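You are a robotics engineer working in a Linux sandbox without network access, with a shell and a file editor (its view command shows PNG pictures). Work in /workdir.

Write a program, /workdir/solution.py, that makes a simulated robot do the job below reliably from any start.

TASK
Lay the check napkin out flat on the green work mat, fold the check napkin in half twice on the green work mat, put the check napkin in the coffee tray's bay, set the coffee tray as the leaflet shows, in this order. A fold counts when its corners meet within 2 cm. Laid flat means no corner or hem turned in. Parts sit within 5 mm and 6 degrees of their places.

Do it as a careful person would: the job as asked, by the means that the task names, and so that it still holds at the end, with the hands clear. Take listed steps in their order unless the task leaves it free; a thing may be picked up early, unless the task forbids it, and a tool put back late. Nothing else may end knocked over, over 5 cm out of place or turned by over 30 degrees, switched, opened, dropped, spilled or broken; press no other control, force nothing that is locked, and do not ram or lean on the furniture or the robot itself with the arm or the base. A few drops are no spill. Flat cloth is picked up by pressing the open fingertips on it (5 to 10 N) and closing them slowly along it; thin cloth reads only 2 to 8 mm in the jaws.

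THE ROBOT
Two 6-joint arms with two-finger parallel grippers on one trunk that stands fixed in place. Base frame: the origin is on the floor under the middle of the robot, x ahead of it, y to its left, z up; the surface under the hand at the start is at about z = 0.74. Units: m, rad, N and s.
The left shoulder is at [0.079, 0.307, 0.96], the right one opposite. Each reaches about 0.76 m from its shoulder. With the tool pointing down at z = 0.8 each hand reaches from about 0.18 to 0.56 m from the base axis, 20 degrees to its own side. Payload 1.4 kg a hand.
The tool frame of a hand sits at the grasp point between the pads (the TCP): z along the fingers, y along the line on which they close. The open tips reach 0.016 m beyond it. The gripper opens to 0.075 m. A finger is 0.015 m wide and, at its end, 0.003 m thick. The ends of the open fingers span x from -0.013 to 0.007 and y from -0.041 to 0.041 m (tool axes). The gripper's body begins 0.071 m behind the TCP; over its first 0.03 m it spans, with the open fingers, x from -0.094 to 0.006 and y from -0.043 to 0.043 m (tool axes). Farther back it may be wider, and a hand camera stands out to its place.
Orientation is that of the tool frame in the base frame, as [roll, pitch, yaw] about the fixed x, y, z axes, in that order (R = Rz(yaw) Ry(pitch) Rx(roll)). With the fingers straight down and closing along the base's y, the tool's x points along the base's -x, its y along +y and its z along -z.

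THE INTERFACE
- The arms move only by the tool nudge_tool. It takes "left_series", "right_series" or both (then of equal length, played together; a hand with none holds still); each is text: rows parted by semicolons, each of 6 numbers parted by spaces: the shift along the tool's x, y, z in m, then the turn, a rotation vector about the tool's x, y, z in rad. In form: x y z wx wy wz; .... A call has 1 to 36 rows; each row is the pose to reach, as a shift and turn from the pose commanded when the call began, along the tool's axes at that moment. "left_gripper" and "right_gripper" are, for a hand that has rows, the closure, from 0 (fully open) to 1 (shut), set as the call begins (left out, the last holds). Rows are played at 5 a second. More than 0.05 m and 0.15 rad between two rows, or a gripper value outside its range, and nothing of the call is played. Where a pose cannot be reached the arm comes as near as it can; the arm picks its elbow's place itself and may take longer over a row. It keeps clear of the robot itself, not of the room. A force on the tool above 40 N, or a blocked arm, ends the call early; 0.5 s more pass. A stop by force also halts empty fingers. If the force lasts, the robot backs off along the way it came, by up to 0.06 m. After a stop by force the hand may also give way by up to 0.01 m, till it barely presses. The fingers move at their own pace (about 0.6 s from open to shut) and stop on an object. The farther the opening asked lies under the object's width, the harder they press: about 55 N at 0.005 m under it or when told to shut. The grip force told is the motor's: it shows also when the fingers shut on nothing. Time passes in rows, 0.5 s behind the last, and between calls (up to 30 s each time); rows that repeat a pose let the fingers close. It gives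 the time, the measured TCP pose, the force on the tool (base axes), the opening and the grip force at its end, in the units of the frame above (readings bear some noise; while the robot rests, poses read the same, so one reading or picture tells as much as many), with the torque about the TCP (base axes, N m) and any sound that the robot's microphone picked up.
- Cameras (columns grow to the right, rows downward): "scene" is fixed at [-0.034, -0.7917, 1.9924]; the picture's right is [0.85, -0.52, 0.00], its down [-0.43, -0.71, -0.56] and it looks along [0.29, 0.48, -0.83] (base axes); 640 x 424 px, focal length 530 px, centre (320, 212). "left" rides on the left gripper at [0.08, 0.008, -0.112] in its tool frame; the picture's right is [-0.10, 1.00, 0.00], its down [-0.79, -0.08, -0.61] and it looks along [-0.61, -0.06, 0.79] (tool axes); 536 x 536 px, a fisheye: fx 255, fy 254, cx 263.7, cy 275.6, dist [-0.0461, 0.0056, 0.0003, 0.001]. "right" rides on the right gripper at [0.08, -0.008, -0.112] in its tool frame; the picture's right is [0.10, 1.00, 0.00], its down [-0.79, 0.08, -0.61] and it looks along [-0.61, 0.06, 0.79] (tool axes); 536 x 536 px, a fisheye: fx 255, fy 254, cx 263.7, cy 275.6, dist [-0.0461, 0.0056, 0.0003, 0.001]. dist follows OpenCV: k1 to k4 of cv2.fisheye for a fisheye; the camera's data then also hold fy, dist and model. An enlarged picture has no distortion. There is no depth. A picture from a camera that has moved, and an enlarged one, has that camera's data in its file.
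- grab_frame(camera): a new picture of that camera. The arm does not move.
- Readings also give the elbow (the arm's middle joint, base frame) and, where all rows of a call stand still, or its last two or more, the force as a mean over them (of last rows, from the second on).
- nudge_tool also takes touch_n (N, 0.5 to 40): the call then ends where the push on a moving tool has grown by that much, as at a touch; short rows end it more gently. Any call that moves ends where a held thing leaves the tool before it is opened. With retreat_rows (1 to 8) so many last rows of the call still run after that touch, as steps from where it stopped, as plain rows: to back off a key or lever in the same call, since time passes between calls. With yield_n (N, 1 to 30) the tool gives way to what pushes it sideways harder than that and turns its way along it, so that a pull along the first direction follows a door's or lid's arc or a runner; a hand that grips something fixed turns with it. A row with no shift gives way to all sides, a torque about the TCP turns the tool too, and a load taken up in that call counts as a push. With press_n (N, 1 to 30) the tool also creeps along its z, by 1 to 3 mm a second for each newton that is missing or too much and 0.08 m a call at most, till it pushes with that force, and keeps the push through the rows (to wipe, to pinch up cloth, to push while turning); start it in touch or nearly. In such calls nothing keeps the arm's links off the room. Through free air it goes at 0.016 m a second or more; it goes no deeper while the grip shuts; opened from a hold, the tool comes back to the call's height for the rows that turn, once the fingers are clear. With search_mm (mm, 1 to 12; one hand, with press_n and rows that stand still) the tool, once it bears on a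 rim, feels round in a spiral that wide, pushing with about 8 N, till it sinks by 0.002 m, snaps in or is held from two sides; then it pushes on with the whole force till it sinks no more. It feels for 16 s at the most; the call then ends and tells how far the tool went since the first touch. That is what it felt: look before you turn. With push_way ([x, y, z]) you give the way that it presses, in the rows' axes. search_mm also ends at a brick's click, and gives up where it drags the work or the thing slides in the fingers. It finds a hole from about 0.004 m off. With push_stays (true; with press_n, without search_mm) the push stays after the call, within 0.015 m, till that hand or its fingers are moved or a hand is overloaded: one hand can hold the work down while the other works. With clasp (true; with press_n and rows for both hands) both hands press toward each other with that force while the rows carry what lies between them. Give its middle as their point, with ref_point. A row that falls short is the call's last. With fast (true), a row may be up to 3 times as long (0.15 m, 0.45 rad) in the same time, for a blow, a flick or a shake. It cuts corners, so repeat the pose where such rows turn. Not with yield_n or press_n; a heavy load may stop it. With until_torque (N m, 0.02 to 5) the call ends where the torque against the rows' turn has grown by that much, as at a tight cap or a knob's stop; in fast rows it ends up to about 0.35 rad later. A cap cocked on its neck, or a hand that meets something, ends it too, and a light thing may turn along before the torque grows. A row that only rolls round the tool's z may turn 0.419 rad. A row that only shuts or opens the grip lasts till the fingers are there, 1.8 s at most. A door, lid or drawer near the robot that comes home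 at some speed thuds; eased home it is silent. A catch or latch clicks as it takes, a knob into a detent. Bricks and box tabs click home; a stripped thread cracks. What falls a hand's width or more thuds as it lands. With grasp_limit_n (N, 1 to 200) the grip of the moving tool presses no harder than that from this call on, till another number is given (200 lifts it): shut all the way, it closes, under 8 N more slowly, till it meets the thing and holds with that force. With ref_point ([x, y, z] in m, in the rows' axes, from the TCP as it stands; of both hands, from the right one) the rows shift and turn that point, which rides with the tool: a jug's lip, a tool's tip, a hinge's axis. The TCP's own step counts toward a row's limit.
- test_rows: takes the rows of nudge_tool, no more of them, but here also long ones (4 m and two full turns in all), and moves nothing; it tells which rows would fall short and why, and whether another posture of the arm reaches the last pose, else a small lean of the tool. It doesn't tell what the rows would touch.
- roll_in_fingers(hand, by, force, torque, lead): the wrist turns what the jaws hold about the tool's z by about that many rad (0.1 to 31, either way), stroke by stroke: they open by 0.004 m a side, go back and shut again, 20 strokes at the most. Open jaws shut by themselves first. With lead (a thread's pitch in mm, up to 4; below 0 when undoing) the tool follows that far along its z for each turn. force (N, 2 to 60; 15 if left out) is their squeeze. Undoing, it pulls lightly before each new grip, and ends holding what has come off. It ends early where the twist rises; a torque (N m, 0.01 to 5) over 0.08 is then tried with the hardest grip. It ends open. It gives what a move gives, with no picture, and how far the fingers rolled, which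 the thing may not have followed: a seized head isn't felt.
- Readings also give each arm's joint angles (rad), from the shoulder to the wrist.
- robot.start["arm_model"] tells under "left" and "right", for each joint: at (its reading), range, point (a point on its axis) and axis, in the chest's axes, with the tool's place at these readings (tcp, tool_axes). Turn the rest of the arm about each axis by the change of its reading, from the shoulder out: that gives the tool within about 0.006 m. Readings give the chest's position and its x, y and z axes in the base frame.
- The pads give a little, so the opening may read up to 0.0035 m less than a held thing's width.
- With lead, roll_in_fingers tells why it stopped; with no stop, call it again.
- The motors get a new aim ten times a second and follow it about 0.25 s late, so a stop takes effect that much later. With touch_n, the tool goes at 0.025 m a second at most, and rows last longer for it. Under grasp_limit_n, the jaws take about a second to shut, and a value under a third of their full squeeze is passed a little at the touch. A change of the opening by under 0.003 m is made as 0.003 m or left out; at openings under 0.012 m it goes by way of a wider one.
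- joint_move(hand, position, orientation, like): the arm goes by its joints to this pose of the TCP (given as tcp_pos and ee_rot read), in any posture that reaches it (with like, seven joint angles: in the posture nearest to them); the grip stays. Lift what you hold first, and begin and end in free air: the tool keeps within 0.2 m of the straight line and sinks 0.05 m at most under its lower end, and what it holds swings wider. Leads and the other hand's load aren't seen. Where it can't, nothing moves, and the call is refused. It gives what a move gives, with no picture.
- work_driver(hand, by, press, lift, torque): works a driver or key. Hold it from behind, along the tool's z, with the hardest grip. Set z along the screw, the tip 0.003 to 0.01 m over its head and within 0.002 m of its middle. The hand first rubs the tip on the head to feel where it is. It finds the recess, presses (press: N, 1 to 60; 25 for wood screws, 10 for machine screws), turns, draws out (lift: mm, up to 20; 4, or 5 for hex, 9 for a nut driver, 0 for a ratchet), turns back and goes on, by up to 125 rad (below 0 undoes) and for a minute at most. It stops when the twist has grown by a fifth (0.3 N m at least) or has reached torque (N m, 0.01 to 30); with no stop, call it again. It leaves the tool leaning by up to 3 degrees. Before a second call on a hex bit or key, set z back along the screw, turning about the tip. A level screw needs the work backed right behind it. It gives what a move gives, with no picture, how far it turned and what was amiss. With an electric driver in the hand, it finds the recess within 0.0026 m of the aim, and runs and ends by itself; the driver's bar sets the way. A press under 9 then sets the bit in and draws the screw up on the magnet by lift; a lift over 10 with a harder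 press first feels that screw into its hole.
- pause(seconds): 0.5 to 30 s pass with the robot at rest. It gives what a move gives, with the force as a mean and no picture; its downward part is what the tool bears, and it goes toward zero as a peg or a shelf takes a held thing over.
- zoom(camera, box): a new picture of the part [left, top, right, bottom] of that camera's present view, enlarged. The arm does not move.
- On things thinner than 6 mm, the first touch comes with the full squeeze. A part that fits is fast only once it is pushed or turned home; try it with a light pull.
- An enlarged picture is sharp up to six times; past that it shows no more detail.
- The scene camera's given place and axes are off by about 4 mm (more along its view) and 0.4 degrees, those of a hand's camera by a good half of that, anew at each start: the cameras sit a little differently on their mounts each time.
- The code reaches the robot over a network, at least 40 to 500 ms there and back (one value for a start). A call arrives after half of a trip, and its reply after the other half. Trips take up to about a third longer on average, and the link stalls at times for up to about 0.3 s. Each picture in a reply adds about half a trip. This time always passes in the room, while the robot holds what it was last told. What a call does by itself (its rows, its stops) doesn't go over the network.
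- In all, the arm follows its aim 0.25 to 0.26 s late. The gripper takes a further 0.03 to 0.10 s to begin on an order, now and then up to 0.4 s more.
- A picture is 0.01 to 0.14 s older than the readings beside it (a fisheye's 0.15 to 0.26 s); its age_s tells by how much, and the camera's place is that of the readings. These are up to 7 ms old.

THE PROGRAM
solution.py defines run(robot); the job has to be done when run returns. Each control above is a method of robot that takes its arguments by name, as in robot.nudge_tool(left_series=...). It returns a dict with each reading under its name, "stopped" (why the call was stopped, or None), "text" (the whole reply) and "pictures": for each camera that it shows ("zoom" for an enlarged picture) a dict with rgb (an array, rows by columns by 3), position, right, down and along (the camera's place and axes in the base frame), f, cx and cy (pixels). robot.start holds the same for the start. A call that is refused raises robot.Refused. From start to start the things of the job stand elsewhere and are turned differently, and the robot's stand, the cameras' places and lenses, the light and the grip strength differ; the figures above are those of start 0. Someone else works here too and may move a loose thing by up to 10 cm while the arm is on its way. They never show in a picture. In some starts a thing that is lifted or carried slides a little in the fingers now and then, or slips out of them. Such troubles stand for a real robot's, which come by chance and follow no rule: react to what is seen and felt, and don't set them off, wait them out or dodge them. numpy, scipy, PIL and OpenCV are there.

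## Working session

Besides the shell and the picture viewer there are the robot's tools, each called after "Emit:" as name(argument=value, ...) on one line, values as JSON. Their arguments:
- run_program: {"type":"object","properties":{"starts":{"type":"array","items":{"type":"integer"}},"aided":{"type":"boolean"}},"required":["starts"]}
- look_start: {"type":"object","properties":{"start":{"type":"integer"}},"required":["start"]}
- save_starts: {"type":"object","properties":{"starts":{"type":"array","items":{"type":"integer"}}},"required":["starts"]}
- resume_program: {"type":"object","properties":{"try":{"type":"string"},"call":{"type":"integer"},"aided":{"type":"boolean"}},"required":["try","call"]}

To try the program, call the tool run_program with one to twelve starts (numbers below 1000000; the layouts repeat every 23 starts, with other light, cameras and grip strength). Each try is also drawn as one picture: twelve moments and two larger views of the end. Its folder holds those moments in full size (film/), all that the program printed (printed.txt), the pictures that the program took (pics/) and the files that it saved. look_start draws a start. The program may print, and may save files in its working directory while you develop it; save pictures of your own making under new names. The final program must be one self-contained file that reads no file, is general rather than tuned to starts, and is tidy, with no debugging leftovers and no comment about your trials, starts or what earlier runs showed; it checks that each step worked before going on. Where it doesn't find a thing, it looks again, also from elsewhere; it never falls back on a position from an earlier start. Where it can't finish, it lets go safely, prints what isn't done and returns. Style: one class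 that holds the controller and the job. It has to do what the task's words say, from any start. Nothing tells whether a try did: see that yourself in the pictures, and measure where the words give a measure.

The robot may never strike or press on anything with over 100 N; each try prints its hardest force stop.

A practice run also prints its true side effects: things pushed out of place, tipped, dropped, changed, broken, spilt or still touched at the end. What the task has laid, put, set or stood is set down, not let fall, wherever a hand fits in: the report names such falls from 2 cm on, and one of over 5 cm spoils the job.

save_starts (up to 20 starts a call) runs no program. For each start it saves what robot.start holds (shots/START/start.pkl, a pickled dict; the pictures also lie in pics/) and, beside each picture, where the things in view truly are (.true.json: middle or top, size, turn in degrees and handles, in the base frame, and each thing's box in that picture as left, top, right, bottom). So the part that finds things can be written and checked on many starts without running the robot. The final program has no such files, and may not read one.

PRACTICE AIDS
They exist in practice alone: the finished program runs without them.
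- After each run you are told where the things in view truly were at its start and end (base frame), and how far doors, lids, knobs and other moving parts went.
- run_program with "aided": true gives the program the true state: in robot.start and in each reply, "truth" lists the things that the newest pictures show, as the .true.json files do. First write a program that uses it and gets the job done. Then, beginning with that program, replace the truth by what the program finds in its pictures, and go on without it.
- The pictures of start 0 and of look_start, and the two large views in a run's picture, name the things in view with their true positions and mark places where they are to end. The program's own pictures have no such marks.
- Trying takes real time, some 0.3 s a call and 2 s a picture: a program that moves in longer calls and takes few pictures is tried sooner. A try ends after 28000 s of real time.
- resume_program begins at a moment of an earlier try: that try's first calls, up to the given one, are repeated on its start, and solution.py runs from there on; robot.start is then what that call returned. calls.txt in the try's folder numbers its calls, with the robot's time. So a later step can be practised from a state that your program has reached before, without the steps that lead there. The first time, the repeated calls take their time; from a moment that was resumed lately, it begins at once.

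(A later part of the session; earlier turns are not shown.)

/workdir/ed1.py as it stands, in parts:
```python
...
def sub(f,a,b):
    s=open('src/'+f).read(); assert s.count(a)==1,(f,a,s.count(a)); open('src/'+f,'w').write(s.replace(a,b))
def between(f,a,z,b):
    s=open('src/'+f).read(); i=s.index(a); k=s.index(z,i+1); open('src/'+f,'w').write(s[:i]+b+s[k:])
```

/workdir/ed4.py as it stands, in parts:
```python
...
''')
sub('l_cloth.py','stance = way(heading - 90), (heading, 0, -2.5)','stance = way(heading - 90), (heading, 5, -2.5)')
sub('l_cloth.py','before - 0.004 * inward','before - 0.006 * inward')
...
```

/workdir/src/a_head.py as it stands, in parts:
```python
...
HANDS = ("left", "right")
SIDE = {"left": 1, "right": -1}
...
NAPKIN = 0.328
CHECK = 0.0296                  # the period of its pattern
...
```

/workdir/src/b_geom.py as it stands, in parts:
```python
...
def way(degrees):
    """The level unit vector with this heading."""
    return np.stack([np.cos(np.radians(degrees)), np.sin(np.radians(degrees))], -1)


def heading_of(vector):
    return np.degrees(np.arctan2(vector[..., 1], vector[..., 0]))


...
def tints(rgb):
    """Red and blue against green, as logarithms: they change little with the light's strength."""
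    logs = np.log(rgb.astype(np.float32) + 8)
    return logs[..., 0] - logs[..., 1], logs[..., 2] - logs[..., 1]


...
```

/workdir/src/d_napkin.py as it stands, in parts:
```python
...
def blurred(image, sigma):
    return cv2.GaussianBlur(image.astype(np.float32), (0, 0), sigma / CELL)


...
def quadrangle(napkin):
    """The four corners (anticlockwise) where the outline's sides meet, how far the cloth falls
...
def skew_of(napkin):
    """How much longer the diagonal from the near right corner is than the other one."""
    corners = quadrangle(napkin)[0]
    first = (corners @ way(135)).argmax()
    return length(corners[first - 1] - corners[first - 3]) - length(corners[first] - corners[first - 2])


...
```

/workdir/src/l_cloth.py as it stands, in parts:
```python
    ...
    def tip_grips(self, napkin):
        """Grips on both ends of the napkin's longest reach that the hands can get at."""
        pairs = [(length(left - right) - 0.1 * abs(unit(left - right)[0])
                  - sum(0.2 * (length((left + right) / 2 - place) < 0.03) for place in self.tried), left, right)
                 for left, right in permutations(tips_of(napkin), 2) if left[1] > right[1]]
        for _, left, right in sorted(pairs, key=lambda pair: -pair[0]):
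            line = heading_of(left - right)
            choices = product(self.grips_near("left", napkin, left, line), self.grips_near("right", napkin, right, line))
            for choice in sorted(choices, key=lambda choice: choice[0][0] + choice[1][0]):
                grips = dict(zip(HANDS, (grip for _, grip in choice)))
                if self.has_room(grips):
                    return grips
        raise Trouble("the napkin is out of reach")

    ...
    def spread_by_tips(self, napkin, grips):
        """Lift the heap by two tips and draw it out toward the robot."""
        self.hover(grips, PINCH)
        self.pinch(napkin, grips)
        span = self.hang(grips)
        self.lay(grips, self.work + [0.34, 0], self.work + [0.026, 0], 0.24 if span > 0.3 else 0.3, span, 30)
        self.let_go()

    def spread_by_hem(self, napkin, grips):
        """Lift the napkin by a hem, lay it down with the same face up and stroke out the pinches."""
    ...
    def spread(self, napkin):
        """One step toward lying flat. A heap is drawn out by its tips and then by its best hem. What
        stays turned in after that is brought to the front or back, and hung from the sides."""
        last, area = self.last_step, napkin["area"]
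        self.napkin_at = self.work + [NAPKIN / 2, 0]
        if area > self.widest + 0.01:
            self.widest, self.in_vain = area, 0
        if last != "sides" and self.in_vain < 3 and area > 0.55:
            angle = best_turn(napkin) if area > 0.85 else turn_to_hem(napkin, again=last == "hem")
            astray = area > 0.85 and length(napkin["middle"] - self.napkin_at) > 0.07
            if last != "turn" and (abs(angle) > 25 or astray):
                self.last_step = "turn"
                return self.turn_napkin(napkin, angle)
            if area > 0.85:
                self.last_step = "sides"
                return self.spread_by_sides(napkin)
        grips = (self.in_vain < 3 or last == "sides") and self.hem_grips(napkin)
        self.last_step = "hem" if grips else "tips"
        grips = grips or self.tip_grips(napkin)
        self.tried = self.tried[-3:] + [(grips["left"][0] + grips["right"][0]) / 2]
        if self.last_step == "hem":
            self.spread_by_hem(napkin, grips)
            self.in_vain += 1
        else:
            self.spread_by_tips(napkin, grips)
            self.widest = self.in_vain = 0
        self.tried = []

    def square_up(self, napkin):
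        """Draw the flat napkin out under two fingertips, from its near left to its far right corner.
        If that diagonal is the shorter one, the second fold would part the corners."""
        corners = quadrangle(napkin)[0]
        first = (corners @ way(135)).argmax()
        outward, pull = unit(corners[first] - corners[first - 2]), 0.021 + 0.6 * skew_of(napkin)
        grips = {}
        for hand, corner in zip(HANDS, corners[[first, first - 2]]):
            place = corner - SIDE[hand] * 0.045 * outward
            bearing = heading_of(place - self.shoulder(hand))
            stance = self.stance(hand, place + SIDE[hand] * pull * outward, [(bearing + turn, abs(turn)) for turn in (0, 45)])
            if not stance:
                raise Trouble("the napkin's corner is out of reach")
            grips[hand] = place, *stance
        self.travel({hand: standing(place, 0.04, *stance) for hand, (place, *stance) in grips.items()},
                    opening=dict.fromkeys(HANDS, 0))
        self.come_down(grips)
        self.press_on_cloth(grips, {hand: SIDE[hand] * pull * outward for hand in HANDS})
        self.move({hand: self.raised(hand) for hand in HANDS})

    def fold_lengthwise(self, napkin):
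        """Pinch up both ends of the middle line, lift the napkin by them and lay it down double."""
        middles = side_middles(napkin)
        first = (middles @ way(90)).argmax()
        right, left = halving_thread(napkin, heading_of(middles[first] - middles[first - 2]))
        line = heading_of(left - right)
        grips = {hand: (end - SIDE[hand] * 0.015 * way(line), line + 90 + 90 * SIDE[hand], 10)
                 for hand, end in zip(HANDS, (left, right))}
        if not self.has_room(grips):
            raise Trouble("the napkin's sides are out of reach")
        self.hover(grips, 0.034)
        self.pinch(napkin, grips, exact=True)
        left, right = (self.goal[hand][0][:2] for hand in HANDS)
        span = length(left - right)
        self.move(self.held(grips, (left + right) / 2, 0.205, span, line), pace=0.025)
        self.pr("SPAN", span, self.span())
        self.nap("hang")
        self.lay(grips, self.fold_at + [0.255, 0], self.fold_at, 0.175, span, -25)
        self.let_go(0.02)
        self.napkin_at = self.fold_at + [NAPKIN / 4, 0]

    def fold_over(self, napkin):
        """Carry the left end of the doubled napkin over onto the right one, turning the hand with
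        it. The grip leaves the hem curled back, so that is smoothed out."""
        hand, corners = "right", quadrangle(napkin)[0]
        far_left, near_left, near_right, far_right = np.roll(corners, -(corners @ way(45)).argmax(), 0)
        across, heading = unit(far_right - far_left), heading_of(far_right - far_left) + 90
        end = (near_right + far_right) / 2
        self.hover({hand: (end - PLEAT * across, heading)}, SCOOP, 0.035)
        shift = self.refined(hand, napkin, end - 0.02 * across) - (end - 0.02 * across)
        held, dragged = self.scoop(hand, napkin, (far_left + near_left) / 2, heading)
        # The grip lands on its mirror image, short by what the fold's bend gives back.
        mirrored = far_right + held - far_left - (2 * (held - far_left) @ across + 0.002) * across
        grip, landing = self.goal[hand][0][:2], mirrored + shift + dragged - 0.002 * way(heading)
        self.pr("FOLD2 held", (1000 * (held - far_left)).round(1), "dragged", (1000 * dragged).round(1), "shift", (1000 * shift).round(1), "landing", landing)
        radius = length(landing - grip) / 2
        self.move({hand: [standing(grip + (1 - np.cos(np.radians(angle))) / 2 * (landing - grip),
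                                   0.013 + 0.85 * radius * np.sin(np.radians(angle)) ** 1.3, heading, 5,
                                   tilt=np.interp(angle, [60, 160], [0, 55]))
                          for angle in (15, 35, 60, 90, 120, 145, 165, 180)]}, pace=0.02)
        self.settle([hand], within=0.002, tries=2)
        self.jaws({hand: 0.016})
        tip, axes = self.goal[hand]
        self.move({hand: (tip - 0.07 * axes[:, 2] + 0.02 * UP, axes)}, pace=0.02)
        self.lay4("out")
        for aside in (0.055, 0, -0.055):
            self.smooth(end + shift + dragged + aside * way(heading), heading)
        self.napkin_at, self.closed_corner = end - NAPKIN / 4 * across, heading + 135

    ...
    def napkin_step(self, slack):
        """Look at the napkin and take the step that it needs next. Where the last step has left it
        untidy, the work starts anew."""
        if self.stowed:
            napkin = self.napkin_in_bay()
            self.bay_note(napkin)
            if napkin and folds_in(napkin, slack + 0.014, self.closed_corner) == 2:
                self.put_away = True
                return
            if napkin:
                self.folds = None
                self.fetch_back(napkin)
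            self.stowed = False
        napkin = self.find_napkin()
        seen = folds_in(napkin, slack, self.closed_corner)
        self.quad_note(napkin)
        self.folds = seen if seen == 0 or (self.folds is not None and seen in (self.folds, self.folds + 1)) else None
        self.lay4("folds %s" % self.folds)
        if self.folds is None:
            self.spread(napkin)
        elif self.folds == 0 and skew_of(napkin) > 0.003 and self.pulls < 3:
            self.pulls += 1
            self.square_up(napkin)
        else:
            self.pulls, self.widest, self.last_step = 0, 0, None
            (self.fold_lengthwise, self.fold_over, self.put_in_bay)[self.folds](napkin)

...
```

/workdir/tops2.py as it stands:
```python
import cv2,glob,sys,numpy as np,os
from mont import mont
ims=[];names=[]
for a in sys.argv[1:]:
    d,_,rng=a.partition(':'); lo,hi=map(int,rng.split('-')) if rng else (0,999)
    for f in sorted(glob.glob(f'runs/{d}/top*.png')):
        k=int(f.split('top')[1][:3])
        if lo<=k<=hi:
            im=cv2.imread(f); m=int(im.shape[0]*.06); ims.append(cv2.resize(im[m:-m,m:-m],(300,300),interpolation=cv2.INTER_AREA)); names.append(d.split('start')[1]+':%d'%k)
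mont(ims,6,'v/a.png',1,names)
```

```bash
cd /workdir && cat src/a_head.py src/d_napkin.py
```

```text
"""Lay a napkin flat, fold it twice, put it in the coffee tray's bay and set the tray.

Lengths are in metres. Headings and leans given as plain numbers are in degrees. A hand's pose
is (place of the fingertips, tool axes), both in the base frame and corrected by the calibration.
"""
from itertools import permutations, product

import cv2
import numpy as np
from scipy.ndimage import binary_fill_holes, map_coordinates
from scipy.optimize import least_squares
from scipy.spatial.transform import Rotation

HANDS = ("left", "right")
SIDE = {"left": 1, "right": -1}
UP = np.array([0.0, 0.0, 1.0])
TABLE = 0.74
CLEAR = TABLE + 0.115           # fingertips at this height pass over everything on the mat
MAT_DEPTH = 0.51

# The arms.
TIP = 0.016                     # from the TCP to the fingertips
JAW = 0.075
JOINTS = [0, 1, 3, 4, 5, 6]     # the readings also list a joint that never moves
STIFFNESS = np.array([80.0, 80.0, 80.0, 10.0, 10.0, 10.0])
FRICTION_LAG = np.array([0.004, 0.013, 0.010, 0.008, 0.005, 0.007])
# Balls (x, y, z, radius) that cover a hand, from the fingertips and in the tool's axes.
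BULK = np.array([[-0.015, 0, -0.04, 0.028], [-0.065, 0, -0.085, 0.035], [-0.044, 0, -0.1, 0.055],
                 [-0.06, 0.035, -0.11, 0.035], [-0.06, -0.035, -0.11, 0.035], [-0.044, 0, -0.16, 0.045],
                 [-0.044, 0, -0.21, 0.055], [0.08, 0, -0.128, 0.028]])
TRUNK = 0.172                   # the hands keep ahead of this x
# How far off an arm may be: its joints, its fingertips at the home pose, its camera's mount.
ARM_SPREAD = np.array([0.008, 0.012, 0.016, 0.05, 0.025, 0.04] + [0.003] * 6)

# The coffee tray, in its own frame: x from its middle toward the cork insert.
TRAY_HALF = np.array([0.215, 0.125])
BAY = -0.095
BAY_HALF = np.array([0.11, 0.118])
BAY_FLOOR = TABLE + 0.006
CORK_TOP = TABLE + 0.018
RIM = np.array([0.2115, 0.1215])   # from the middle to the rim's crest
CORK_SPAN = (0.020, 0.209, 0.119)
HOLES = {"far left": (0.155, 0.075, 0.023), "far middle": (0.155, 0.0, 0.028),
         "far right": (0.155, -0.075, 0.023), "near left": (0.065, 0.075, 0.026),
         "near middle": (0.065, 0.0, 0.022), "near right": (0.065, -0.075, 0.026)}

# The crockery. A part's profile lists (height, radius) from its foot to its top. The pads
# take it at the height of its grip, where it has its width.
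CROCKERY_HALF = np.array([0.18, 0.095])
CROCKERY_FLOOR = TABLE + 0.005
PARTS = {
    "beaker": {"profile": [(0.002, 0.0242), (0.052, 0.0255)], "mouth": 0.0228, "grip": 0.038, "width": 0.05},
    "lid": {"profile": [(0.005, 0.0265), (0.01, 0.0268)], "mouth": 0, "grip": 0.023, "width": 0.015},
    "pot": {"profile": [(0.002, 0.0262), (0.05, 0.027)], "mouth": 0.0243, "grip": 0.037, "width": 0.054},
    "pourer": {"profile": [(0.002, 0.0203), (0.042, 0.021), (0.066, 0.0175)], "mouth": 0.0143,
               "grip": 0.036, "width": 0.042},
    "tumbler": {"profile": [(0.002, 0.0208), (0.075, 0.0225)], "mouth": 0, "grip": 0.045, "width": 0.044},
}
MOUTH_POINTS = 24
KNOB = 0.028                    # the lid's height with its knob
PLUG = 0.005                    # how far the lid sinks into the pot
LID_SEAT = 0.043                # and how high above the pot's foot it then lies
TAKE_GAP = 0.02                 # how much wider than a part the jaws are as they come down on it
SET_GAP = 0.011                 # and as they leave it
GRIP_FORCE = 35
SAG = 0.012                     # how far an arm may sink under a part's weight
# The leaflet's steps.
SETTING = [("tumbler", "far right"), ("tumbler", "far left"), ("pot", "far middle"), ("lid", "far middle"),
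           ("beaker", "near right"), ("beaker", "near left"), ("pourer", "near middle")]

NAPKIN = 0.328
CHECK = 0.0296                  # the period of its pattern
PINCH = 0.04                    # the jaws' opening that takes up one layer
STUB = 0.04                     # from a corner to a pinch on its hem; nearer, the corner curls
SCOOP = 0.054                   # the jaws' opening that takes all layers at an edge
PLEAT = 0.049                   # how much of the cloth they gather there
CELL = 0.002                    # of the maps in which it is measured

# ---------------------------------------------------------------- finding the napkin

def disc(radius):
    size = 2 * int(round(radius / CELL)) + 1
    return cv2.getStructuringElement(cv2.MORPH_ELLIPSE, (size, size))


def grown(mask, radius):
    """The mask grown by a radius, or shrunk where that is negative."""
    change = cv2.dilate if radius > 0 else cv2.erode
    return change(mask.astype(np.uint8), disc(abs(radius))) > 0


def blurred(image, sigma):
    return cv2.GaussianBlur(image.astype(np.float32), (0, 0), sigma / CELL)


def unhidden(view, points):
    """Which points lie in the picture and clear of the camera's own gripper."""
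    pixels = project(view, points)
    free = ((pixels > 0) & (pixels < np.array(view["rgb"].shape[1::-1]) - 1)).all(-1)
    if "hand" in view:
        tip, axes = view["hand"]
        eye = (view["position"] - tip) @ axes
        rays = (points - view["position"]) @ axes
        x, y, _ = np.moveaxis(eye + rays * (-eye[2] / np.maximum(rays[..., 2:], 1e-3)), -1, 0)
        beside = np.abs(y) - view["opening"] / 2
        past = 0.009 - x
        free &= (past < 0) | (beside > 0.006 + 0.7 * past) | ((beside < -0.004 - 0.1 * past) & (past < 0.1))
    return free


def trimmed(rgb, rough):
    """A rough mask of the cloth, filled in and cut back to where the light falls to half."""
    rough = binary_fill_holes(grown(grown(rough, 0.004), -0.004))
    halfway = sum(change(rgb[..., 0], disc(0.008)) for change in (cv2.erode, cv2.dilate)) / 2
    return blurred(binary_fill_holes(grown(rough, -0.004) | (rough & (rgb[..., 0] > halfway))), 0.002) > 0.5


def cloth_mask(rgb, free):
    """The largest patch of red and white check on the green mat. It may go on behind what hides it."""
    green = free & (greenness(rgb) > 0.06)
    if green.sum() < 500:
        return np.zeros_like(free)
    red, blue = (tint - np.median(tint[green]) for tint in tints(rgb))
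    light = free * rgb[..., 0] / np.median(rgb[green, 0])
    spots = (red - blurred(np.clip(red, 0.25, 1), 0.008) > 0.1) & (red > 0.5) & (red + 2 * blue > 0.4)
    spots = grown(grown(spots & (light > 0.55), -0.002), 0.002)
    white = (light > 1.35) | (free & (rgb[..., 0] > 245))
    rough = grown(spots, 0.026) & (red > 0.12) & (white | ((light > 0.5) & (red > 0.3)))
    solid = grown(grown(rough, -0.004), 0.004)
    count, labels = cv2.connectedComponents((solid | (grown(~free, 0.004) & grown(solid, 0.026))).astype(np.uint8))
    votes = np.bincount(labels[spots], minlength=count + 1)[1:]
    if votes.max() < 40:
        return np.zeros_like(free)
    return trimmed(rgb, rough & grown(solid & (labels == 1 + votes.argmax()), 0.008))


def within(pose, half, places):
    """Which places lie in a rectangle of these half sides."""
    return (np.abs(unplaced(pose, places)) < half).all(-1)


def weave_of(rgb, mask, places):
    """A complex field: its angle is four times the weave's heading, its size tells how plain
    the check is there (near one where the cloth lies flat)."""
    weight = blurred(mask, 0.016) + 1e-3
    red = tints(rgb)[0]
    red = mask * (red - blurred(mask * red, 0.016) / weight)
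    headings = np.arange(0, 180, 7.5)
    phases = [2 * np.pi / CHECK * places @ way(heading) for heading in headings]
    waves = np.array([np.hypot(blurred(red * np.cos(p), 0.016), blurred(red * np.sin(p), 0.016)) for p in phases])
    pairs = waves[:12] * waves[12:]
    field = np.tensordot(np.exp(4j * np.radians(headings[:12])), pairs, 1)
    return field / (0.55 * blurred(red ** 2, 0.016) * weight + 1e-6)


def read_napkin(view, middle, off_limits, half=0.29):
    """What a view shows of the napkin round a place, or None. Off_limits lists rectangles."""
    places = grid(middle, half, CELL)
    rgb = from_above(view, places, TABLE + 0.002)
    free = unhidden(view, at_height(places, TABLE))
    for pose, sides in off_limits:
        free &= ~within(pose, sides, places)
    return described(places, rgb, free, cloth_mask(rgb, free) & free)


def read_bay(view, tray):
    """What a view shows of the napkin within the rim of the dark bay, or None."""
    middle = placed(tray, [BAY, 0])
    places = grid(middle, 0.19, CELL)
    rgb = from_above(view, places, BAY_FLOOR + 0.006)
    free = within(np.r_[middle, tray[2]], BAY_HALF, places) & unhidden(view, at_height(places, BAY_FLOOR))
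    cork = np.percentile(rgb[within(np.r_[placed(tray, [0.04, 0]), tray[2]], (0.015, 0.1), places), 0], 70)
    light, red = free & (rgb[..., 0] > 0.5 * cork), tints(rgb)[0]
    spots = grown(grown(light & (red - blurred(red, 0.008) > 0.1) & (red > 0.3), -0.002), 0.002)
    return described(places, rgb, free, trimmed(rgb, light & grown(spots, 0.026)))


def described(places, rgb, free, mask):
    """The maps and measures of the cloth in a mask, or None where there is hardly any."""
    contours = cv2.findContours(mask.astype(np.uint8), cv2.RETR_EXTERNAL, cv2.CHAIN_APPROX_NONE)[0]
    if mask.sum() * CELL ** 2 < 0.003:
        return None
    cells = max(contours, key=len)[:, 0, ::-1]
    free[[0, -1]] = free[:, [0, -1]] = False
    return {"places": places, "rgb": rgb, "free": free, "mask": mask, "outline": places[tuple(cells.T)],
            "cut": grown(~free, 0.004)[tuple(cells.T)], "middle": places[mask].mean(0),
            "area": mask.sum() * (CELL / NAPKIN) ** 2, "weave": weave_of(rgb, mask, places),
            "depth": cv2.distanceTransform(mask.astype(np.uint8), cv2.DIST_L2, 5) * CELL - CELL / 2}


def looked_up(napkin, name, places):
    """The values of one of the napkin's maps at places."""
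    cells = np.rint((places - napkin["places"][0, 0]) / CELL).astype(int)
    return napkin[name][tuple(np.moveaxis(np.clip(cells, 0, len(napkin["mask"]) - 1), -1, 0))]


def pinchable(napkin, places, heading):
    """At which places both fingertips of a hand with this heading come down on the cloth."""
    feet = placed(np.r_[0, 0, heading], list(product((-0.006, 0.01), (-PINCH / 2, PINCH / 2))))
    return looked_up(napkin, "depth", places[:, None] + feet).min(1) > 0.005


def weave_heading(napkin):
    """The heading of the napkin's threads that lies nearest to zero."""
    return np.degrees(np.angle(napkin["weave"][napkin["mask"]].mean())) / 4


def best_turn(napkin):
    """The turn after which the two neatest opposite hems lie at the sides, and the worst one near."""
    heading = weave_heading(napkin)
    band = np.array(list(product(np.linspace(0.12, 0.16, 9), np.linspace(-0.16, 0.16, 33))))
    neat = {}
    for side in (0, 90, 180, 270):
        places = placed(np.r_[napkin["middle"], heading + side], band)
        plain = (looked_up(napkin, "weave", places) * np.exp(-4j * np.radians(heading))).real
        neat[side] = np.mean(looked_up(napkin, "mask", places) * (0.5 + np.minimum(plain, 0.5)))
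    merits = {turn: neat[(90 - turn) % 360] + neat[(270 - turn) % 360] + 0.3 * (neat[-turn % 360] - neat[(180 - turn) % 360])
              for turn in (0, 90, -90) if abs(turn - heading) < 110}
    return max(merits, key=merits.get) - heading


def turn_to_hem(napkin, again):
    """The turn that brings the best hem to the far side. Again tells that the one there was just used."""
    options = [(0, 0)]
    for worth, ((start, _), (end, _)) in hems_of(napkin):
        angle = wrap(90 - heading_of(end - start))
        if abs(angle) < 135 and length(end - start) > 0.205:
            there = abs(angle) < 50
            options.append((500 * worth - 0.12 * abs(angle) - (25 * again if there else 8), 0 if there else angle))
    return max(options)[1]


def tips_of(napkin):
    """The outline's outer vertices, anticlockwise."""
    hull = cv2.convexHull(napkin["outline"].astype(np.float32))
    return cv2.approxPolyDP(hull, 0.007, True)[:, 0].astype(float)


def hems_of(napkin, inset=0.008):
    """Stretches of the outline along which the cloth lies flat with its weave running that way.
    Gives the worth of each and, near its two ends, a place to pinch and the hem's heading there;
    the cloth lies to the left of that heading."""
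    hems, outline = [], napkin["outline"]
    for start, end in permutations(tips_of(napkin), 2):
        span, along = length(end - start), unit(end - start)
        inward = along @ about_z(-90)[:2, :2]
        ahead, deep = (outline - start) @ along, (outline - start) @ inward
        if not 0.6 * NAPKIN < span < 1.15 * NAPKIN or deep.min() < -0.04:
            continue
        run = np.arange(0, span, CELL)
        line = start + run[:, None] * along
        depths = np.arange(-0.042, 0.04, CELL / 2)
        begins = depths[looked_up(napkin, "mask", line[:, None] + depths[:, None] * inward).argmax(1)]
        edge = line + np.convolve(np.pad(begins, 10, "edge"), np.full(21, 1 / 21), "valid")[:, None] * inward
        headings = heading_of(np.gradient(edge, axis=0))
        weave = looked_up(napkin, "weave", edge + 0.02 * inward) * np.exp(-4j * np.radians(headings))
        fit = (weave / np.maximum(np.abs(weave), 0.6)).real - 0.04 * np.maximum(np.abs(wrap(headings - heading_of(along))) - 12, 0)
        # The sides that meet the hem tell where its corners are, even if these are turned in.
        first, last = (2 * outermost(ahead[deep < 0.045]) - outermost(ahead[deep < 0.09]) for outermost in (np.min, np.max))
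        wanted = np.array([min(first, 0) + STUB, max(last, span) - STUB])
        ends = np.where((run > 0.02) & (run < span - 0.02), np.minimum(fit, 0.5) - 15 * np.abs(run - wanted[:, None]), -9).argmax(1)
        if fit[ends].min() > 0 and ends[1] - ends[0] > 0.16 / CELL:
            reach = run[ends[1]] - run[ends[0]] - np.abs(run[ends] - wanted).sum()
            worth = reach * (min(fit[ends].min(), 0.6) + np.maximum(fit, 0).mean()) / 1.6
            hems.append((worth, [(edge[i] + inset * inward, headings[i] + np.degrees(np.angle(weave[i])) / 4) for i in ends]))
    return sorted(hems, key=lambda hem: -hem[0])


def quadrangle(napkin):
    """The four corners (anticlockwise) where the outline's sides meet, how far the cloth falls
    short of each, and how far the outline strays from its sides."""
    outline = napkin["outline"]
    corners = cv2.boxPoints(cv2.minAreaRect(outline.astype(np.float32))).astype(float)
    corners = corners[np.argsort(heading_of(corners - corners.mean(0)))]
    for _ in range(2):
        sides = np.roll(corners, -1, 0) - corners
        normals = unit(sides) @ about_z(90)[:2, :2]
        offsets = outline[:, None] - corners
        off, run = (offsets * normals).sum(2), (offsets * unit(sides)).sum(2)
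        inner = (run > 0.02) & (run < length(sides) - 0.02) & (np.abs(off).argmin(1)[:, None] == range(4))
        if inner.sum(0).min() < 8:
            return corners, np.ones(4), 1.0
        lines = np.array([cv2.fitLine(outline[own].astype(np.float32), cv2.DIST_L1, 0, 1e-4, 1e-4)[:, 0]
                          for own in inner.T], float)
        normals = lines[:, :2] @ about_z(90)[:2, :2]
        levels = (normals * lines[:, 2:]).sum(1)
        corners = np.array([np.linalg.lstsq(normals[[i - 1, i]], levels[[i - 1, i]], rcond=None)[0] for i in range(4)])
    return corners, length(outline[:, None] - corners).min(0), np.abs(off[inner]).max()


def folds_in(napkin, slack, closed_corner):
    """How many even folds the napkin's outline shows, or None where it isn't neat. Layers that lie
    askew blunt the corners and make the outline too large."""
    corners, short, stray = quadrangle(napkin)
    sides = length(corners - np.roll(corners, 1, 0))
    if max(short.max(), stray) < 0.0105 and np.abs(sides - NAPKIN - 0.004).max() < 0.014 and napkin["area"] > 0.99:
        return 0
    excess = np.sort(sides) - (NAPKIN + 0.003) / np.array([2, 2, 1, 1])
    if max(short.max(), excess.max()) < 0.0135 + slack and max(stray, -excess.min()) < 0.015 + slack:
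        return 1
    excess = sides - (NAPKIN + 0.003) / 2
    meeting = (corners @ way(closed_corner)).argmin()
    apart = short[meeting] + max(excess[meeting], excess[meeting - 3], 0)
    if max(apart, short.max(), stray, *np.abs(excess)) < 0.0175 + slack:
        return 2
    return None


def skew_of(napkin):
    """How much longer the diagonal from the near right corner is than the other one."""
    corners = quadrangle(napkin)[0]
    first = (corners @ way(135)).argmax()
    return length(corners[first - 1] - corners[first - 3]) - length(corners[first] - corners[first - 2])


def side_middles(napkin):
    corners = quadrangle(napkin)[0]
    return (corners + np.roll(corners, 1, 0)) / 2


def halving_thread(napkin, heading):
    """Both ends, the right one first, of the thread that halves the napkin and runs about this
    way. It is followed by the pattern, so that skew and wrinkles don't mislead."""
    places, mask = napkin["places"], napkin["mask"]
    red = tints(napkin["rgb"])[0]
    red = mask * (red - blurred(mask * red, 0.016) / (blurred(mask, 0.016) + 1e-3))
    rate = 2 * np.pi / CHECK
    across = max(way(heading + 90 + np.arange(-8, 8.1, 0.5)),
                 key=lambda direction: abs((red * np.exp(-1j * rate * places @ direction)).sum()))
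    wave = red * np.exp(-1j * rate * places @ across)
    wave = (blurred(wave.real, 0.016) + 1j * blurred(wave.imag, 0.016)) / wave.sum()
    counted = {**napkin, "count": places @ across + np.angle(wave) / rate}
    outline = napkin["outline"]
    count = looked_up(counted, "count", outline)
    aside = (outline - napkin["middle"]) @ way(heading)
    ahead = (outline - napkin["middle"]) @ across
    half = np.mean([np.median(count[(np.abs(aside) < 0.09) & (side * ahead > 0)]) for side in (-1, 1)])
    return [outline[(side * aside > 0) & (np.abs(count - half) < 0.008)].mean(0) for side in (-1, 1)]


def shift_between(before, after, place, guess, reach):
    """How far the cloth round a place lies shifted in a later reading, within a reach of a guess,
    and the share that fits."""
    def marks(napkin, places):
        red = tints(looked_up(napkin, "rgb", places))[0]
        mask = looked_up(napkin, "mask", places)
        return (mask * (1 + 0.25 * np.tanh((red - np.median(red[mask])) / 0.15)) if mask.any() else mask).astype(np.float32)

    guess = np.rint(guess / CELL) * CELL
    small, large = grid(place, 0.19, CELL), grid(place + guess, 0.19 + reach, CELL)
    old, new = marks(before, small), marks(after, large)
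    old_free, new_free = (looked_up(n, "free", p).astype(np.float32) for n, p in ((before, small), (after, large)))
    weight = old_free * (0.06 + np.exp(-(length(small - place) / 0.07) ** 2)).astype(np.float32)
    squares, overlap, count = (cv2.matchTemplate(a * new_free, b * weight, cv2.TM_CCORR) for a, b in
                               ((new ** 2, 1), (new, old), (1, old ** 2)))
    shifts = grid((0, 0), reach, CELL)
    fit = 2 * overlap / (squares + count + 0.02 * (weight * old ** 2).sum() + 1e-6)
    merit = fit - length(shifts) ** 2 * 10
    near = np.maximum(merit - merit.max() + 0.004, 0) * (length(shifts - shifts.reshape(-1, 2)[merit.argmax()]) < 0.005)
    return guess + np.tensordot(near, shifts, 2) / near.sum(), fit.flat[merit.argmax()]
```

```bash
cd /workdir && cat t92.py; cat src/dev.py; cat ex.py e_cloth.py e_all.py; cat src/z_run.py
```

```text
# measure top-bottom sideways offset after fold 1 ; merits of turns on nearly flat napkins
from lib import *
import sys
mm=lambda x:(1000*A(x)).round().astype(int).tolist()
def nap(v):
    t=thing(v['truth'],'check napkin'); return (A(t['own_corners']),t['lies_open'],A(t['centre'])) if t else (None,0,None)
def stagger(n):
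    c=quadrangle(n)[0]; fl,nl,nr,fr=np.roll(c,-(c@way(45)).argmax(),0)
    places,mask=n['places'],n['mask']&(n['depth']>.006)
    red=tints(n['rgb'])[0]; red=mask*(red-blurred(mask*red,.016)/(blurred(mask,.016)+1e-3))
    h=heading_of(nl-nr); out=[]
    def peak(h0,w):
        hs=h0+np.arange(-6,6.01,.1); P=places[mask]; R=(red*w)[mask]
        return hs[np.abs(np.exp(-2j*np.pi/CHECK*way(hs)@P.T)@R).argmax()]
    a=peak(h,1); b=peak(h-90,1)+90; left=(places-n['middle'])@way(h)>0
    return mm([2*.164*np.radians(x) for x in (a-h,peak(h,left)-h,peak(h,~left)-h,b-h)]), mm(((fl+fr)/2-(nl+nr)/2)@way(h))
ims=[];names=[]
for d in sorted(x for a in sys.argv[1:] for x in glob.glob(f'runs/{a}*')):
    vs=[v for v in (pickle.load(open(f,'rb'))|{'f':f} for f in sorted(glob.glob(d+'/view*.pkl'))) if v['by']=='find_napkin' and v['truth']]
    for a,b in zip(vs,vs[1:]):
        (F,fo,fc),(S,so,sc)=nap(a),nap(b)
        if not(fo>.9 and .46<so<.54): continue
        o=np.argsort(S[:,1]); r=o[:2][np.argsort(F[o[:2],0])]; l=o[2:][np.argsort(-F[o[2:],0])]
        if length(S[r[0]]-S[r[1]])>.03: continue
        v=loadview(b['f']); n=read_napkin(v,sc[:2],limits(v)); v=loadview(a['f']); n0=read_napkin(v,fc[:2],limits(v))
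        print(f"{d[5:8]}_{d[-2:]} skew {mm(length(F[r[0]]-F[l[0]])-length(F[r[1]]-F[l[1]])):3d} seen {mm(skew_of(n0)):3d} T-B: L {mm((S[l[0]]-S[l[1]])[:2])} R {mm((S[r[1]]-S[r[0]])[:2])}".ljust(62),*stagger(n))

import pickle, time
np.set_printoptions(precision=4,suppress=True,linewidth=170)
A=np.array
class Tap:
    def __init__(s,robot,job): s.r=robot; s.job=job; s.start=robot.start; s.Refused=getattr(robot,'Refused',Exception); s.n=0
    def __getattr__(s,name):
        def f(**k):
            r=getattr(s.r,name)(**k); s.n+=1
            if r.get('truth') is not None: s.job.truth=r['truth']
            return r
        return f
class Dev(CoffeeJob):
    def __init__(s,robot):
        s.logf=open('log.txt','w'); s.t0=time.time(); s.truth=robot.start.get('truth'); s.nv=0
        CoffeeJob.__init__(s,Tap(robot,s))
    def pr(s,*a): print(*a,file=s.logf,flush=True)
    def play(s,series,opening=None,**o):
        import sys
        f=sys._getframe(1); names=[]
        while f and len(names)<3:
            if f.f_code.co_name not in('move','travel','<lambda>'): names.append(f.f_code.co_name)
            f=f.f_back
        try: CoffeeJob.play(s,series,opening,**o)
        except Trouble as e:
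            s.pr('TROUBLE',e,[(k,v) for k,v in s.reply.items() if 'out of reach' in k]); raise
        finally:
            for h in series:
                p,R=s.pose(h)
                s.pr(' ','<'.join(names[:2]),'c%d'%s.robot.n,'t',s.reply['clock'],int(time.time()-s.t0),h[0],p.round(3),'err',((p-s.goal[h][0])*1000).round(0),'F',s.reply[h+'_contact_force'],'w',s.width(h),s.reply[h+'_grip_force'])
    def look(s,camera):
        v=CoffeeJob.look(s,camera); s.nv+=1
        import sys
        d={k:x for k,x in v.items() if k!='rgb'}; d['truth']=s.truth; d['by']=sys._getframe(1).f_code.co_name; d['png']=cv2.imencode('.png',v['rgb'])[1]; d['widths']={h:s.width(h) for h in HANDS}; d['poses']={h:s.pose(h) for h in HANDS}
        pickle.dump(d,open('view%03d.pkl'%s.nv,'wb')); s.pr('  view',s.nv,camera,d['by'])
        return v
    def sight_tray(s,view,guess=None):
        t=time.process_time(); r=CoffeeJob.sight_tray(s,view,guess)
        s.pr('SIGHT',view['camera'],s.tray.round(4) if r else None,len(s.trays),[np.r_[np.degrees(s.arms[h]['error'][:6]),1000*s.arms[h]['error'][6:]].round(1).tolist() for h in HANDS],'cpu %.1f'%(time.process_time()-t)); return r
    def thing(s,n):
        t=s.truth['things'] if isinstance(s.truth,dict) else s.truth
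        return [x for x in t if x['name']==n][0]
    def nap(s,tag=''):
        n=[x for x in (s.truth['things'] if isinstance(s.truth,dict) else s.truth or []) if x['name']=='check napkin']
        if not n: return np.zeros((0,3))
        n=n[0]; s.pr('NAP',tag,n['own_corners'],n['lies_open'],n['top_z']); return np.array(n['own_corners'])

    def save(s,tag):
        d={k:v for k,v in s.__dict__.items() if k not in('robot','logf','reply','t0')}; d['calls']=s.robot.n
        pickle.dump(d,open('state_%s.pkl'%tag,'wb')); s.pr('SAVED',tag,'call',s.robot.n,'clock',s.reply['clock'])
    def top(s,hand,place,tag='',z=1.04,back=0.12,turn=0):
        s.travel({hand:s.viewpoint(hand,A(place),z,back,turn)},hold=1); v=s.look(hand)
        im=from_above(v,grid(place,0.27,0.001),TABLE+0.002)[::-1,::-1,::-1].astype(np.uint8).copy()
        C=s.nap(tag)
        for i,c in enumerate(C): cv2.putText(im,str(i),(int(270-(c[1]-place[1])*1000)-4,int(270-(c[0]-place[0])*1000)+4),0,0.45,(255,0,0),1)
        cv2.imwrite('top%03d_%s.png'%(s.nv,tag),im); return C
    P={}
    def snap(s,tag):
        for h in s.P.get('snap',()):
            im=s.robot.grab_frame(camera=h)['pictures'][h]['rgb']; s.ns=getattr(s,'ns',0)+1
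            cv2.imwrite('snap%03d_%s_%s.png'%(s.ns,h[0],tag),im[110:340,130:400,::-1])
    def find_napkin(s):
        n=CoffeeJob.find_napkin(s); C=s.nap('look')
        im=cv2.resize(np.ascontiguousarray(n['rgb'][::-1,::-1,::-1]).astype(np.uint8),None,fx=1.5,fy=1.5); top=n['places'][-1,-1]
        px=lambda p:tuple(int(x) for x in np.rint(((top-A(p)[:2])[::-1]/CELL+.5)*1.5-.5))
        for i,c in enumerate(C): cv2.putText(im,str(i),px(c+A([-.005,.005,0])),0,0.45,(255,0,0),1)
        s.im=im; s.top_=top; s.imname='top%03d.png'%s.nv; cv2.imwrite(s.imname,im); s.save('v%d'%s.nv); return n
    def pinch(s,napkin,grips,*a,**k):
        px=lambda p:tuple(int(x) for x in np.rint(((s.top_-A(p)[:2])[::-1]/CELL+.5)*1.5-.5))
        for p,h,*l in grips.values():
            for sg in(1,-1): cv2.line(s.im,px(p+sg*.02*way(h+90)-.006*way(h)),px(p+sg*.02*way(h+90)+.01*way(h)),(0,0,0),2)
        cv2.imwrite(s.imname,s.im); return CoffeeJob.pinch(s,napkin,grips,*a,**k)
def resumed(robot,path):
    s=Dev.__new__(Dev); s.__dict__.update(pickle.load(open(path,'rb'))); s.logf=open('log.txt','w'); s.t0=time.time()
    s.robot=Tap(robot,s); s.robot.n=s.calls; s.reply=robot.start; s.__dict__.setdefault('tried',[]); s.__dict__.setdefault('last_step',[])
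    for arm in s.arms.values(): arm.setdefault('pressing',False)
    if 'home' not in s.arms['left']:
        for h,arm in s.arms.items(): arm['error']=np.zeros(12); arm['home']=inverse(arm,[0.35,0.3*SIDE[h],0.9],pointing(0))[0]
        s.calibrate(); s.calibrate(); s.mounts={h:(A([0.0804,0.0079*SIDE[h],-0.128]),None) for h in HANDS}
    return s
def variant():
    import glob
    return max(int(f.split('/')[-1][:3]) for f in glob.glob('/workdir/runs/*'))
def lay4(j,tag):
    n=[x for x in (j.truth['things'] if isinstance(j.truth,dict) else j.truth or []) if x['name']=='check napkin']
    if not n: return
    C=A(n[0]['own_corners']); D=length(C[:,None]-C)[np.triu_indices(4,1)]
    j.pr('L',tag,'open',n[0]['lies_open'],'y',(1000*(C[:,1]-C[1,1])).round().astype(int).tolist(),'x',(1000*(C[:,0]-C[1,0])).round().astype(int).tolist(),'z',(1000*(C[:,2]-TABLE)).round().astype(int).tolist(),'D',np.sort(1000*D).round().astype(int).tolist(),'top %d'%(1000*(n[0]['top_z']-TABLE)),'hz %d'%(1000*(j.pose('right')[0][2]-TABLE)),'t',j.reply['clock'])
Dev.lay4=lay4
def truth_parts(t):
    t=t['things'] if isinstance(t,dict) else t
    return [(x['name'].split()[-1],A([*x['centre'][:2],x['foot_top_z'][0]]),x) for x in t if x['name'].split()[-1] in PARTS]
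def note(j,tag,kind,miss):
    out=''
    if j.truth:
        try:
            if tag.startswith('close'):
                p=min([p for kk,p,x in truth_parts(j.truth) if kk==kind],key=lambda p:length(p-miss)); miss=miss-p
            else:
                k=j.thing('coffee tray'); T=A([*k['centre'][:2],k['yaw']+90]); seat=seat_of(T,*SETTING[j.done-(tag=='set')])
                p,x=min([(p,x) for kk,p,x in truth_parts(j.truth) if kk==kind],key=lambda r:length(r[0]-seat)); out='true %s tilt %s'%((1000*(p-seat)).round(0),x['tilt'])
        except Exception as e: out=repr(e)
    j.pr('N',tag,kind,(1000*miss).round(1),out,'F',j.reply['left_contact_force'],'w',j.width('left'))
Dev.note=note
def found(j,r):
    T=truth_parts(j.truth) if j.truth else []
    j.pr('FOUND',*['%s %.2f/%d'%(k[:3],s,min(999,1000*min([length(q[:2]-p[:2]) for kk,q,_ in T if kk==k]+[9]))) for s,k,p in r])
Dev.found=found
def snap_set(j,kind):
    if j.truth: j.look('left'); j.note('set',kind,np.zeros(3))
Dev.snap_set=snap_set
def layout(j):
    import json
    c=A(j.thing('crockery tray')['centre'][:2])
    def at(s):
        t=json.load(open(f'/workdir/shots/{s}/pics/000_scene.true.json'))['things']
        return A([x for x in t if x['name']=='crockery tray'][0]['centre'][:2])
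    return min(range(23),key=lambda s:length(at(s)-c))

def quad_note(j,n):
    corners,short,stray=quadrangle(n); sides=np.sort(length(corners-np.roll(corners,1,0)))
    j.pr("QUAD area %.3f"%n["area"],"short",(1000*short).round().astype(int).tolist(),"stray %.0f"%(1000*stray),"sides",(1000*sides).round().astype(int).tolist(),'skew %.0f'%(1000*skew_of(n)),'last',j.last_step,j.in_vain)
Dev.quad_note=quad_note
def bay_note(j,n):
    j.lay4('bay'); j.save('bay%d'%j.nv)
    if n:
        quad_note(j,n); j.pr('L bay at',(1000*(unplaced(j.tray,n['middle'])-[BAY,0])).round(),folds_in(n,0.014,j.closed_corner))
        rgb=n['rgb'].copy(); rgb[grown(n['mask'],.002)&~n['mask']]=(0,0,255)
        cv2.imwrite('top%03d.png'%j.nv,cv2.resize(np.ascontiguousarray(rgb[::-1,::-1,::-1]).astype(np.uint8),None,fx=2,fy=2))
Dev.bay_note=bay_note
Dev.carry_note=lambda j,tag:j.lay4(tag)
def failed(j,e):
    import traceback
    j.pr('FAILED',e,'' if isinstance(e,Trouble) else 'BUG '+traceback.format_exc()[-900:])
Dev.failed=failed
def begin(robot):
    j=Dev(robot); j.survey(); j.clear_the_mat(); return j
def guarded(j,f):
    try: f()
    except Exception as e:
        import traceback; j.pr('END',traceback.format_exc()[-900:])
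def run(robot):
    j=Dev(robot); j.P={'steps':8,'snap':[]}
    guarded(j,lambda:(j.survey(),j.clear_the_mat(),j.do_napkin())); j.lay4('end')
def run(robot):
    j=Dev(robot); j.P={'steps':16,'snap':[]}
    guarded(j,j.do_job); j.lay4('end')

    # ------------------------------------------------------------ the job

    def return_tray(self):
        if self.tray[2] > 50:
            self.persist(self.slide_tray, "square", within=0.03)
        self.persist(self.slide_tray, "home")

    def do_job(self):
        """Go through the steps. After one that fails, only tidy up."""
        steps = [("find the trays", lambda: self.persist(self.survey)),
                 ("clear the mat", lambda: self.persist(self.clear_the_mat)),
                 ("fold the napkin and put it in the bay", self.do_napkin),
                 ("set the coffee tray", self.set_the_tray)]
        while steps and self.attempt(steps[0][1]):
            del steps[0]
        undone = [name for name, _ in steps]
        if undone:
            self.let_loose()
            self.withdraw()
        if self.stations and not self.attempt(self.return_tray):
            undone.append("slide the coffee tray back")
            self.let_loose()
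        self.withdraw()
        print("Not done: " + "; ".join(undone) if undone else "The job is done.")


def run(robot):
    CoffeeJob(robot).do_job()
```

```bash
cd /workdir && cp -r src src_bak13 && time python3 t92.py 111 112 | head -60; python3 t78.py 112 | head -50
```

```text
111_56 skew -14 seen -21 T-B: L [0, -6] R [6, -6]              [-5, -7, -3, -1] -5
111_57 skew -29 seen  -7 T-B: L [1, -11] R [3, -8]             [-2, -5, 0, 1] -2
111_58 skew -19 seen -23 T-B: L [1, -9] R [6, -7]              [-5, -6, -3, 1] 2
112_60 skew -23 seen -21 T-B: L [1, -8] R [3, -9]              [-4, -2, -6, 1] -2
112_61 skew -22 seen  -6 T-B: L [-6, -9] R [2, -3]             [-2, -6, 1, 4] 0
112_62 skew  -8 seen  -8 T-B: L [3, -1] R [3, -2]              [-8, -7, -9, -6] -5
112_63 skew  -9 seen -10 T-B: L [-7, 12] R [3, 9]              [27, 25, 27, 21] 12
112_63 skew  -3 seen -18 T-B: L [16, -2] R [1, 2]              [0, -2, 1, 0] 2
112_64 skew -30 seen -11 T-B: L [-9, -21] R [5, -4]            [-1, -2, 1, 1] 3
112_65 skew -28 seen  -6 T-B: L [-8, -17] R [6, -8]            [1, 1, 1, 1] 2
112_66 skew -18 seen -16 T-B: L [3, -10] R [1, -10]            [-5, -1, -7, 1] 2
112_67 skew  -7 seen  -9 T-B: L [7, -8] R [3, -5]              [-2, -3, -1, 1] 4
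112_68 skew -27 seen -21 T-B: L [2, -9] R [5, -9]              [-6, -9, -3, -1] -1
112_69 skew -12 seen -13 T-B: L [-10, 10] R [4, 6]             [11, 8, 12, 13] 2
112_60 skew -23 T-B: L [1, -8] R [3, -9] sh [8, 5] L,N,R,F [164, 334, 163, 337]
      D 27 x [-2, 2, -3, -1] y [4, -5, -23, -23] z [0, 1, 1, 5] land [-2, -23] | sh FL,NL,NR,C [4, 2, 3, 3] L,N,R,F [166, 176, 164, 176]
112_61 skew -22 T-B: L [-6, -9] R [2, -3] sh [3, 1] L,N,R,F [160, 340, 163, 326]
      D 8 x [-1, 1, 0, 1] y [2, -2, 0, -1] z [1, 1, 7, 8] land [1, -1] | sh FL,NL,NR,C [5, 4, 4, 5] L,N,R,F [167, 170, 171, 166]
112_62 skew  -8 T-B: L [3, -1] R [3, -2] sh [4, 3] L,N,R,F [170, 334, 164, 334]
      D 15 x [-1, 1, -4, -6] y [1, -1, -13, -13] z [1, 3, 1, 3] land [-5, -13] | sh FL,NL,NR,C [2, 5, 2, 5] L,N,R,F [168, 173, 168, 169]
112_63 skew  -9 T-B: L [-7, 12] R [3, 9] sh [10, 7] L,N,R,F [151, 333, 169, 342]
112_63 skew  -3 T-B: L [16, -2] R [1, 2] sh [5, 3] L,N,R,F [162, 336, 165, 329]
      D 9 x [-1, 1, -1, 1] y [1, -1, -5, 5] z [1, 1, 6, 5] land [0, 0] | sh FL,NL,NR,C [1, 6, 1, 7] L,N,R,F [164, 169, 172, 166]
112_64 skew -30 T-B: L [-9, -21] R [5, -4] sh [5, 2] L,N,R,F [165, 339, 164, 333]
      D 14 x [-3, 3, -4, 3] y [3, -3, 3, 2] z [1, 1, 9, 14] land [-1, 2] | sh FL,NL,NR,C [7, 3, 4, 3] L,N,R,F [167, 170, 168, 170]
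112_65 skew -28 T-B: L [-8, -17] R [6, -8] sh [9, 2] L,N,R,F [164, 337, 162, 333]
      D 15 x [-4, 4, -9, 1] y [3, -3, -5, 0] z [1, 1, 10, 8] land [-4, -3] | sh FL,NL,NR,C [6, 0, 1, 3] L,N,R,F [163, 165, 159, 168]
112_66 skew -18 T-B: L [3, -10] R [1, -10] sh [8, 6] L,N,R,F [165, 332, 166, 344]
      D 12 x [-1, 1, 5, 7] y [6, -6, -4, 2] z [1, 1, 7, 6] land [6, -1] | sh FL,NL,NR,C [3, 5, 4, 4] L,N,R,F [164, 172, 174, 172]
112_67 skew  -7 T-B: L [7, -8] R [3, -5] sh [5, 3] L,N,R,F [162, 331, 161, 338]
      D 12 x [-2, 2, 7, 4] y [3, -3, -7, 1] z [1, 1, 1, 10] land [5, -3] | sh FL,NL,NR,C [4, 4, 5, 7] L,N,R,F [165, 171, 170, 167]
112_68 skew -27 T-B: L [2, -9] R [5, -9] sh [8, 3] L,N,R,F [166, 339, 163, 336]
      D 23 x [-2, 2, 6, 5] y [5, -5, -15, -17] z [1, 1, 5, 5] land [6, -16] | sh FL,NL,NR,C [6, 6, 10, 5] L,N,R,F [166, 171, 174, 172]
112_69 skew -12 T-B: L [-10, 10] R [4, 6] sh [2, 7] L,N,R,F [165, 340, 169, 340]
      D 23 x [-2, 2, -10, 2] y [-2, 2, -9, 10] z [1, 2, 5, 3] land [-4, 0] | sh FL,NL,NR,C [1, 1, 2, 9] L,N,R,F [168, 168, 168, 176]
real	0m7.787s
user	0m12.422s
sys	0m0.427s
```

```bash
cd /workdir && cat > e.py <<'EOF'
from ed1 import *
sub('l_cloth.py','(2 * (held - far_left) @ across + 0.002) * across','(2 * (held - far_left) @ across + 0.007) * across')
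between('l_cloth.py','    def square_up(self, napkin):','    def fold_lengthwise(self, napkin):','')
sub('l_cloth.py','''        """Pinch up both ends of the middle line, lift the napkin by them and lay it down double."""
''','''        """Pinch up both ends of the middle line, lift the napkin by them and lay it down double.
        Where the cloth is skewed so that the next fold would part the corners, the line is turned."""
''')
sub('l_cloth.py','''        line = heading_of(left - right)
        grips = {hand: (end - SIDE[hand] * 0.015 * way(line), line + 90 + 90 * SIDE[hand], 10)
                 for hand, end in zip(HANDS, (left, right))}
''','''        line = heading_of(left - right)
        inset = 0.015 * way(line) + np.clip(0.125 * skew_of(napkin) + 0.0015, 0, 0.0045) * way(line - 90)
        grips = {hand: (end - SIDE[hand] * inset, line + 90 + 90 * SIDE[hand], 10)
                 for hand, end in zip(HANDS, (left, right))}
''')
sub('l_cloth.py','''        elif self.folds == 0 and skew_of(napkin) > 0.003 and self.pulls < 3:
            self.pulls += 1
            self.square_up(napkin)
        else:
            self.pulls, self.widest, self.last_step = 0, 0, None
''','''        else:
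            self.widest, self.last_step = 0, None
''')
sub('l_cloth.py','''            self.spread_by_hem(napkin, grips)
            self.in_vain += 1
        else:
            self.spread_by_tips(napkin, grips)
            self.widest = self.in_vain = 0
        self.tried = []
''','''            self.spread_by_hem(napkin, grips)
            self.in_vain, self.tried = self.in_vain + 1, []
        else:
            self.spread_by_tips(napkin, grips)
            self.widest, self.in_vain, self.tried = 0, 0, [self.work + [0.02, 0]]
''')
sub('d_napkin.py','''    if max(short.max(), excess.max()) < 0.0135 + slack and max(stray, -excess.min()) < 0.015 + slack:
        return 1
''','''    if max(short.max(), excess.max()) < 0.0135 + slack and max(stray, -excess.min()) < 0.015 + slack:
        return 1 if stagger_of(napkin) < 0.0055 + slack else None
''')
sub('d_napkin.py','''def side_middles(napkin):''','''def pattern_of(napkin, mask):
    """The check's red and white within a mask, as values above and below zero."""
    red = tints(napkin["rgb"])[0]
    return mask * (red - blurred(mask * red, 0.016) / (blurred(mask, 0.016) + 1e-3))


def stripe_heading(napkin, about):
    """The heading, near a given one, in which the check's stripes follow one another."""
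    mask = napkin["depth"] > 0.006
    headings = about + np.arange(-8, 8.01, 0.1)
    waves = np.exp(-2j * np.pi / CHECK * way(headings) @ napkin["places"][mask].T)
    return headings[np.abs(waves @ pattern_of(napkin, mask)[mask]).argmax()]


def stagger_of(napkin):
    """How far the doubled napkin's top hem lies to the left of the one under it. Its stripes
    tell: they then cross the fold askew."""
    corners = quadrangle(napkin)[0]
    first = (corners @ way(135)).argmax()
    fold = heading_of(corners[first] - corners[first - 3])
    return NAPKIN * np.radians(stripe_heading(napkin, fold) - fold)


def side_middles(napkin):''')
sub('d_napkin.py','''    places, mask = napkin["places"], napkin["mask"]
    red = tints(napkin["rgb"])[0]
    red = mask * (red - blurred(mask * red, 0.016) / (blurred(mask, 0.016) + 1e-3))
    rate = 2 * np.pi / CHECK
    across = max(way(heading + 90 + np.arange(-8, 8.1, 0.5)),
                 key=lambda direction: abs((red * np.exp(-1j * rate * places @ direction)).sum()))
    wave = red * np.exp(-1j * rate * places @ across)
''','''    places, rate = napkin["places"], 2 * np.pi / CHECK
    across = way(stripe_heading(napkin, heading + 90))
    wave = pattern_of(napkin, napkin["mask"]) * np.exp(-1j * rate * places @ across)
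''')
EOF
python3 e.py; grep -n "pulls\|self.tried\|square_up" src/*.py t74.py; cat ed1.py; python3 tops2.py 112_start62:1-200
```

```text
src/k_motion.py:25:        self.tried = []         # where the napkin couldn't be taken hold of
src/k_motion.py:29:        self.pulls = 0          # how often it was drawn out to be square
src/l_cloth.py:209:                cost += sum(25 * (length(middle - place) < 0.07) for place in self.tried)
src/l_cloth.py:217:                  - sum(0.2 * (length((left + right) / 2 - place) < 0.03) for place in self.tried), left, right)
src/l_cloth.py:326:        self.tried = self.tried[-3:] + [(grips["left"][0] + grips["right"][0]) / 2]
src/l_cloth.py:329:            self.in_vain, self.tried = self.in_vain + 1, []
src/l_cloth.py:332:            self.widest, self.in_vain, self.tried = 0, 0, [self.work + [0.02, 0]]
t74.py:1:# dry run over all layouts: routes, carry, square_up
t74.py:29:        j.clear_the_mat(); leans.clear(); j.square_up(fake_napkin(j.work+[.164,0],(.165,.165))); out.append('sq %d'%max(leans)); EL.clear(); LL.clear(); pc=j.press_on_cloth; PE=[]; j.press_on_cloth=lambda *a,**k:(pc(*a,**k),PE.append(j.arms['right']['joints'][2])); j.fold_over(fake_napkin(j.fold_at+[.068,0],(.083,.168))); out.append('f2 y %.3f elbow %.2f/%.2f pin %d'%(j.fold_at[1],min(EL),min(PE),max(LL))); leans.clear(); j.closed_corner=135
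import re
def sub(f,a,b):
    s=open('src/'+f).read(); assert s.count(a)==1,(f,a,s.count(a)); open('src/'+f,'w').write(s.replace(a,b))
def between(f,a,z,b):
    s=open('src/'+f).read(); i=s.index(a); k=s.index(z,i+1); open('src/'+f,'w').write(s[:i]+b+s[k:])
```

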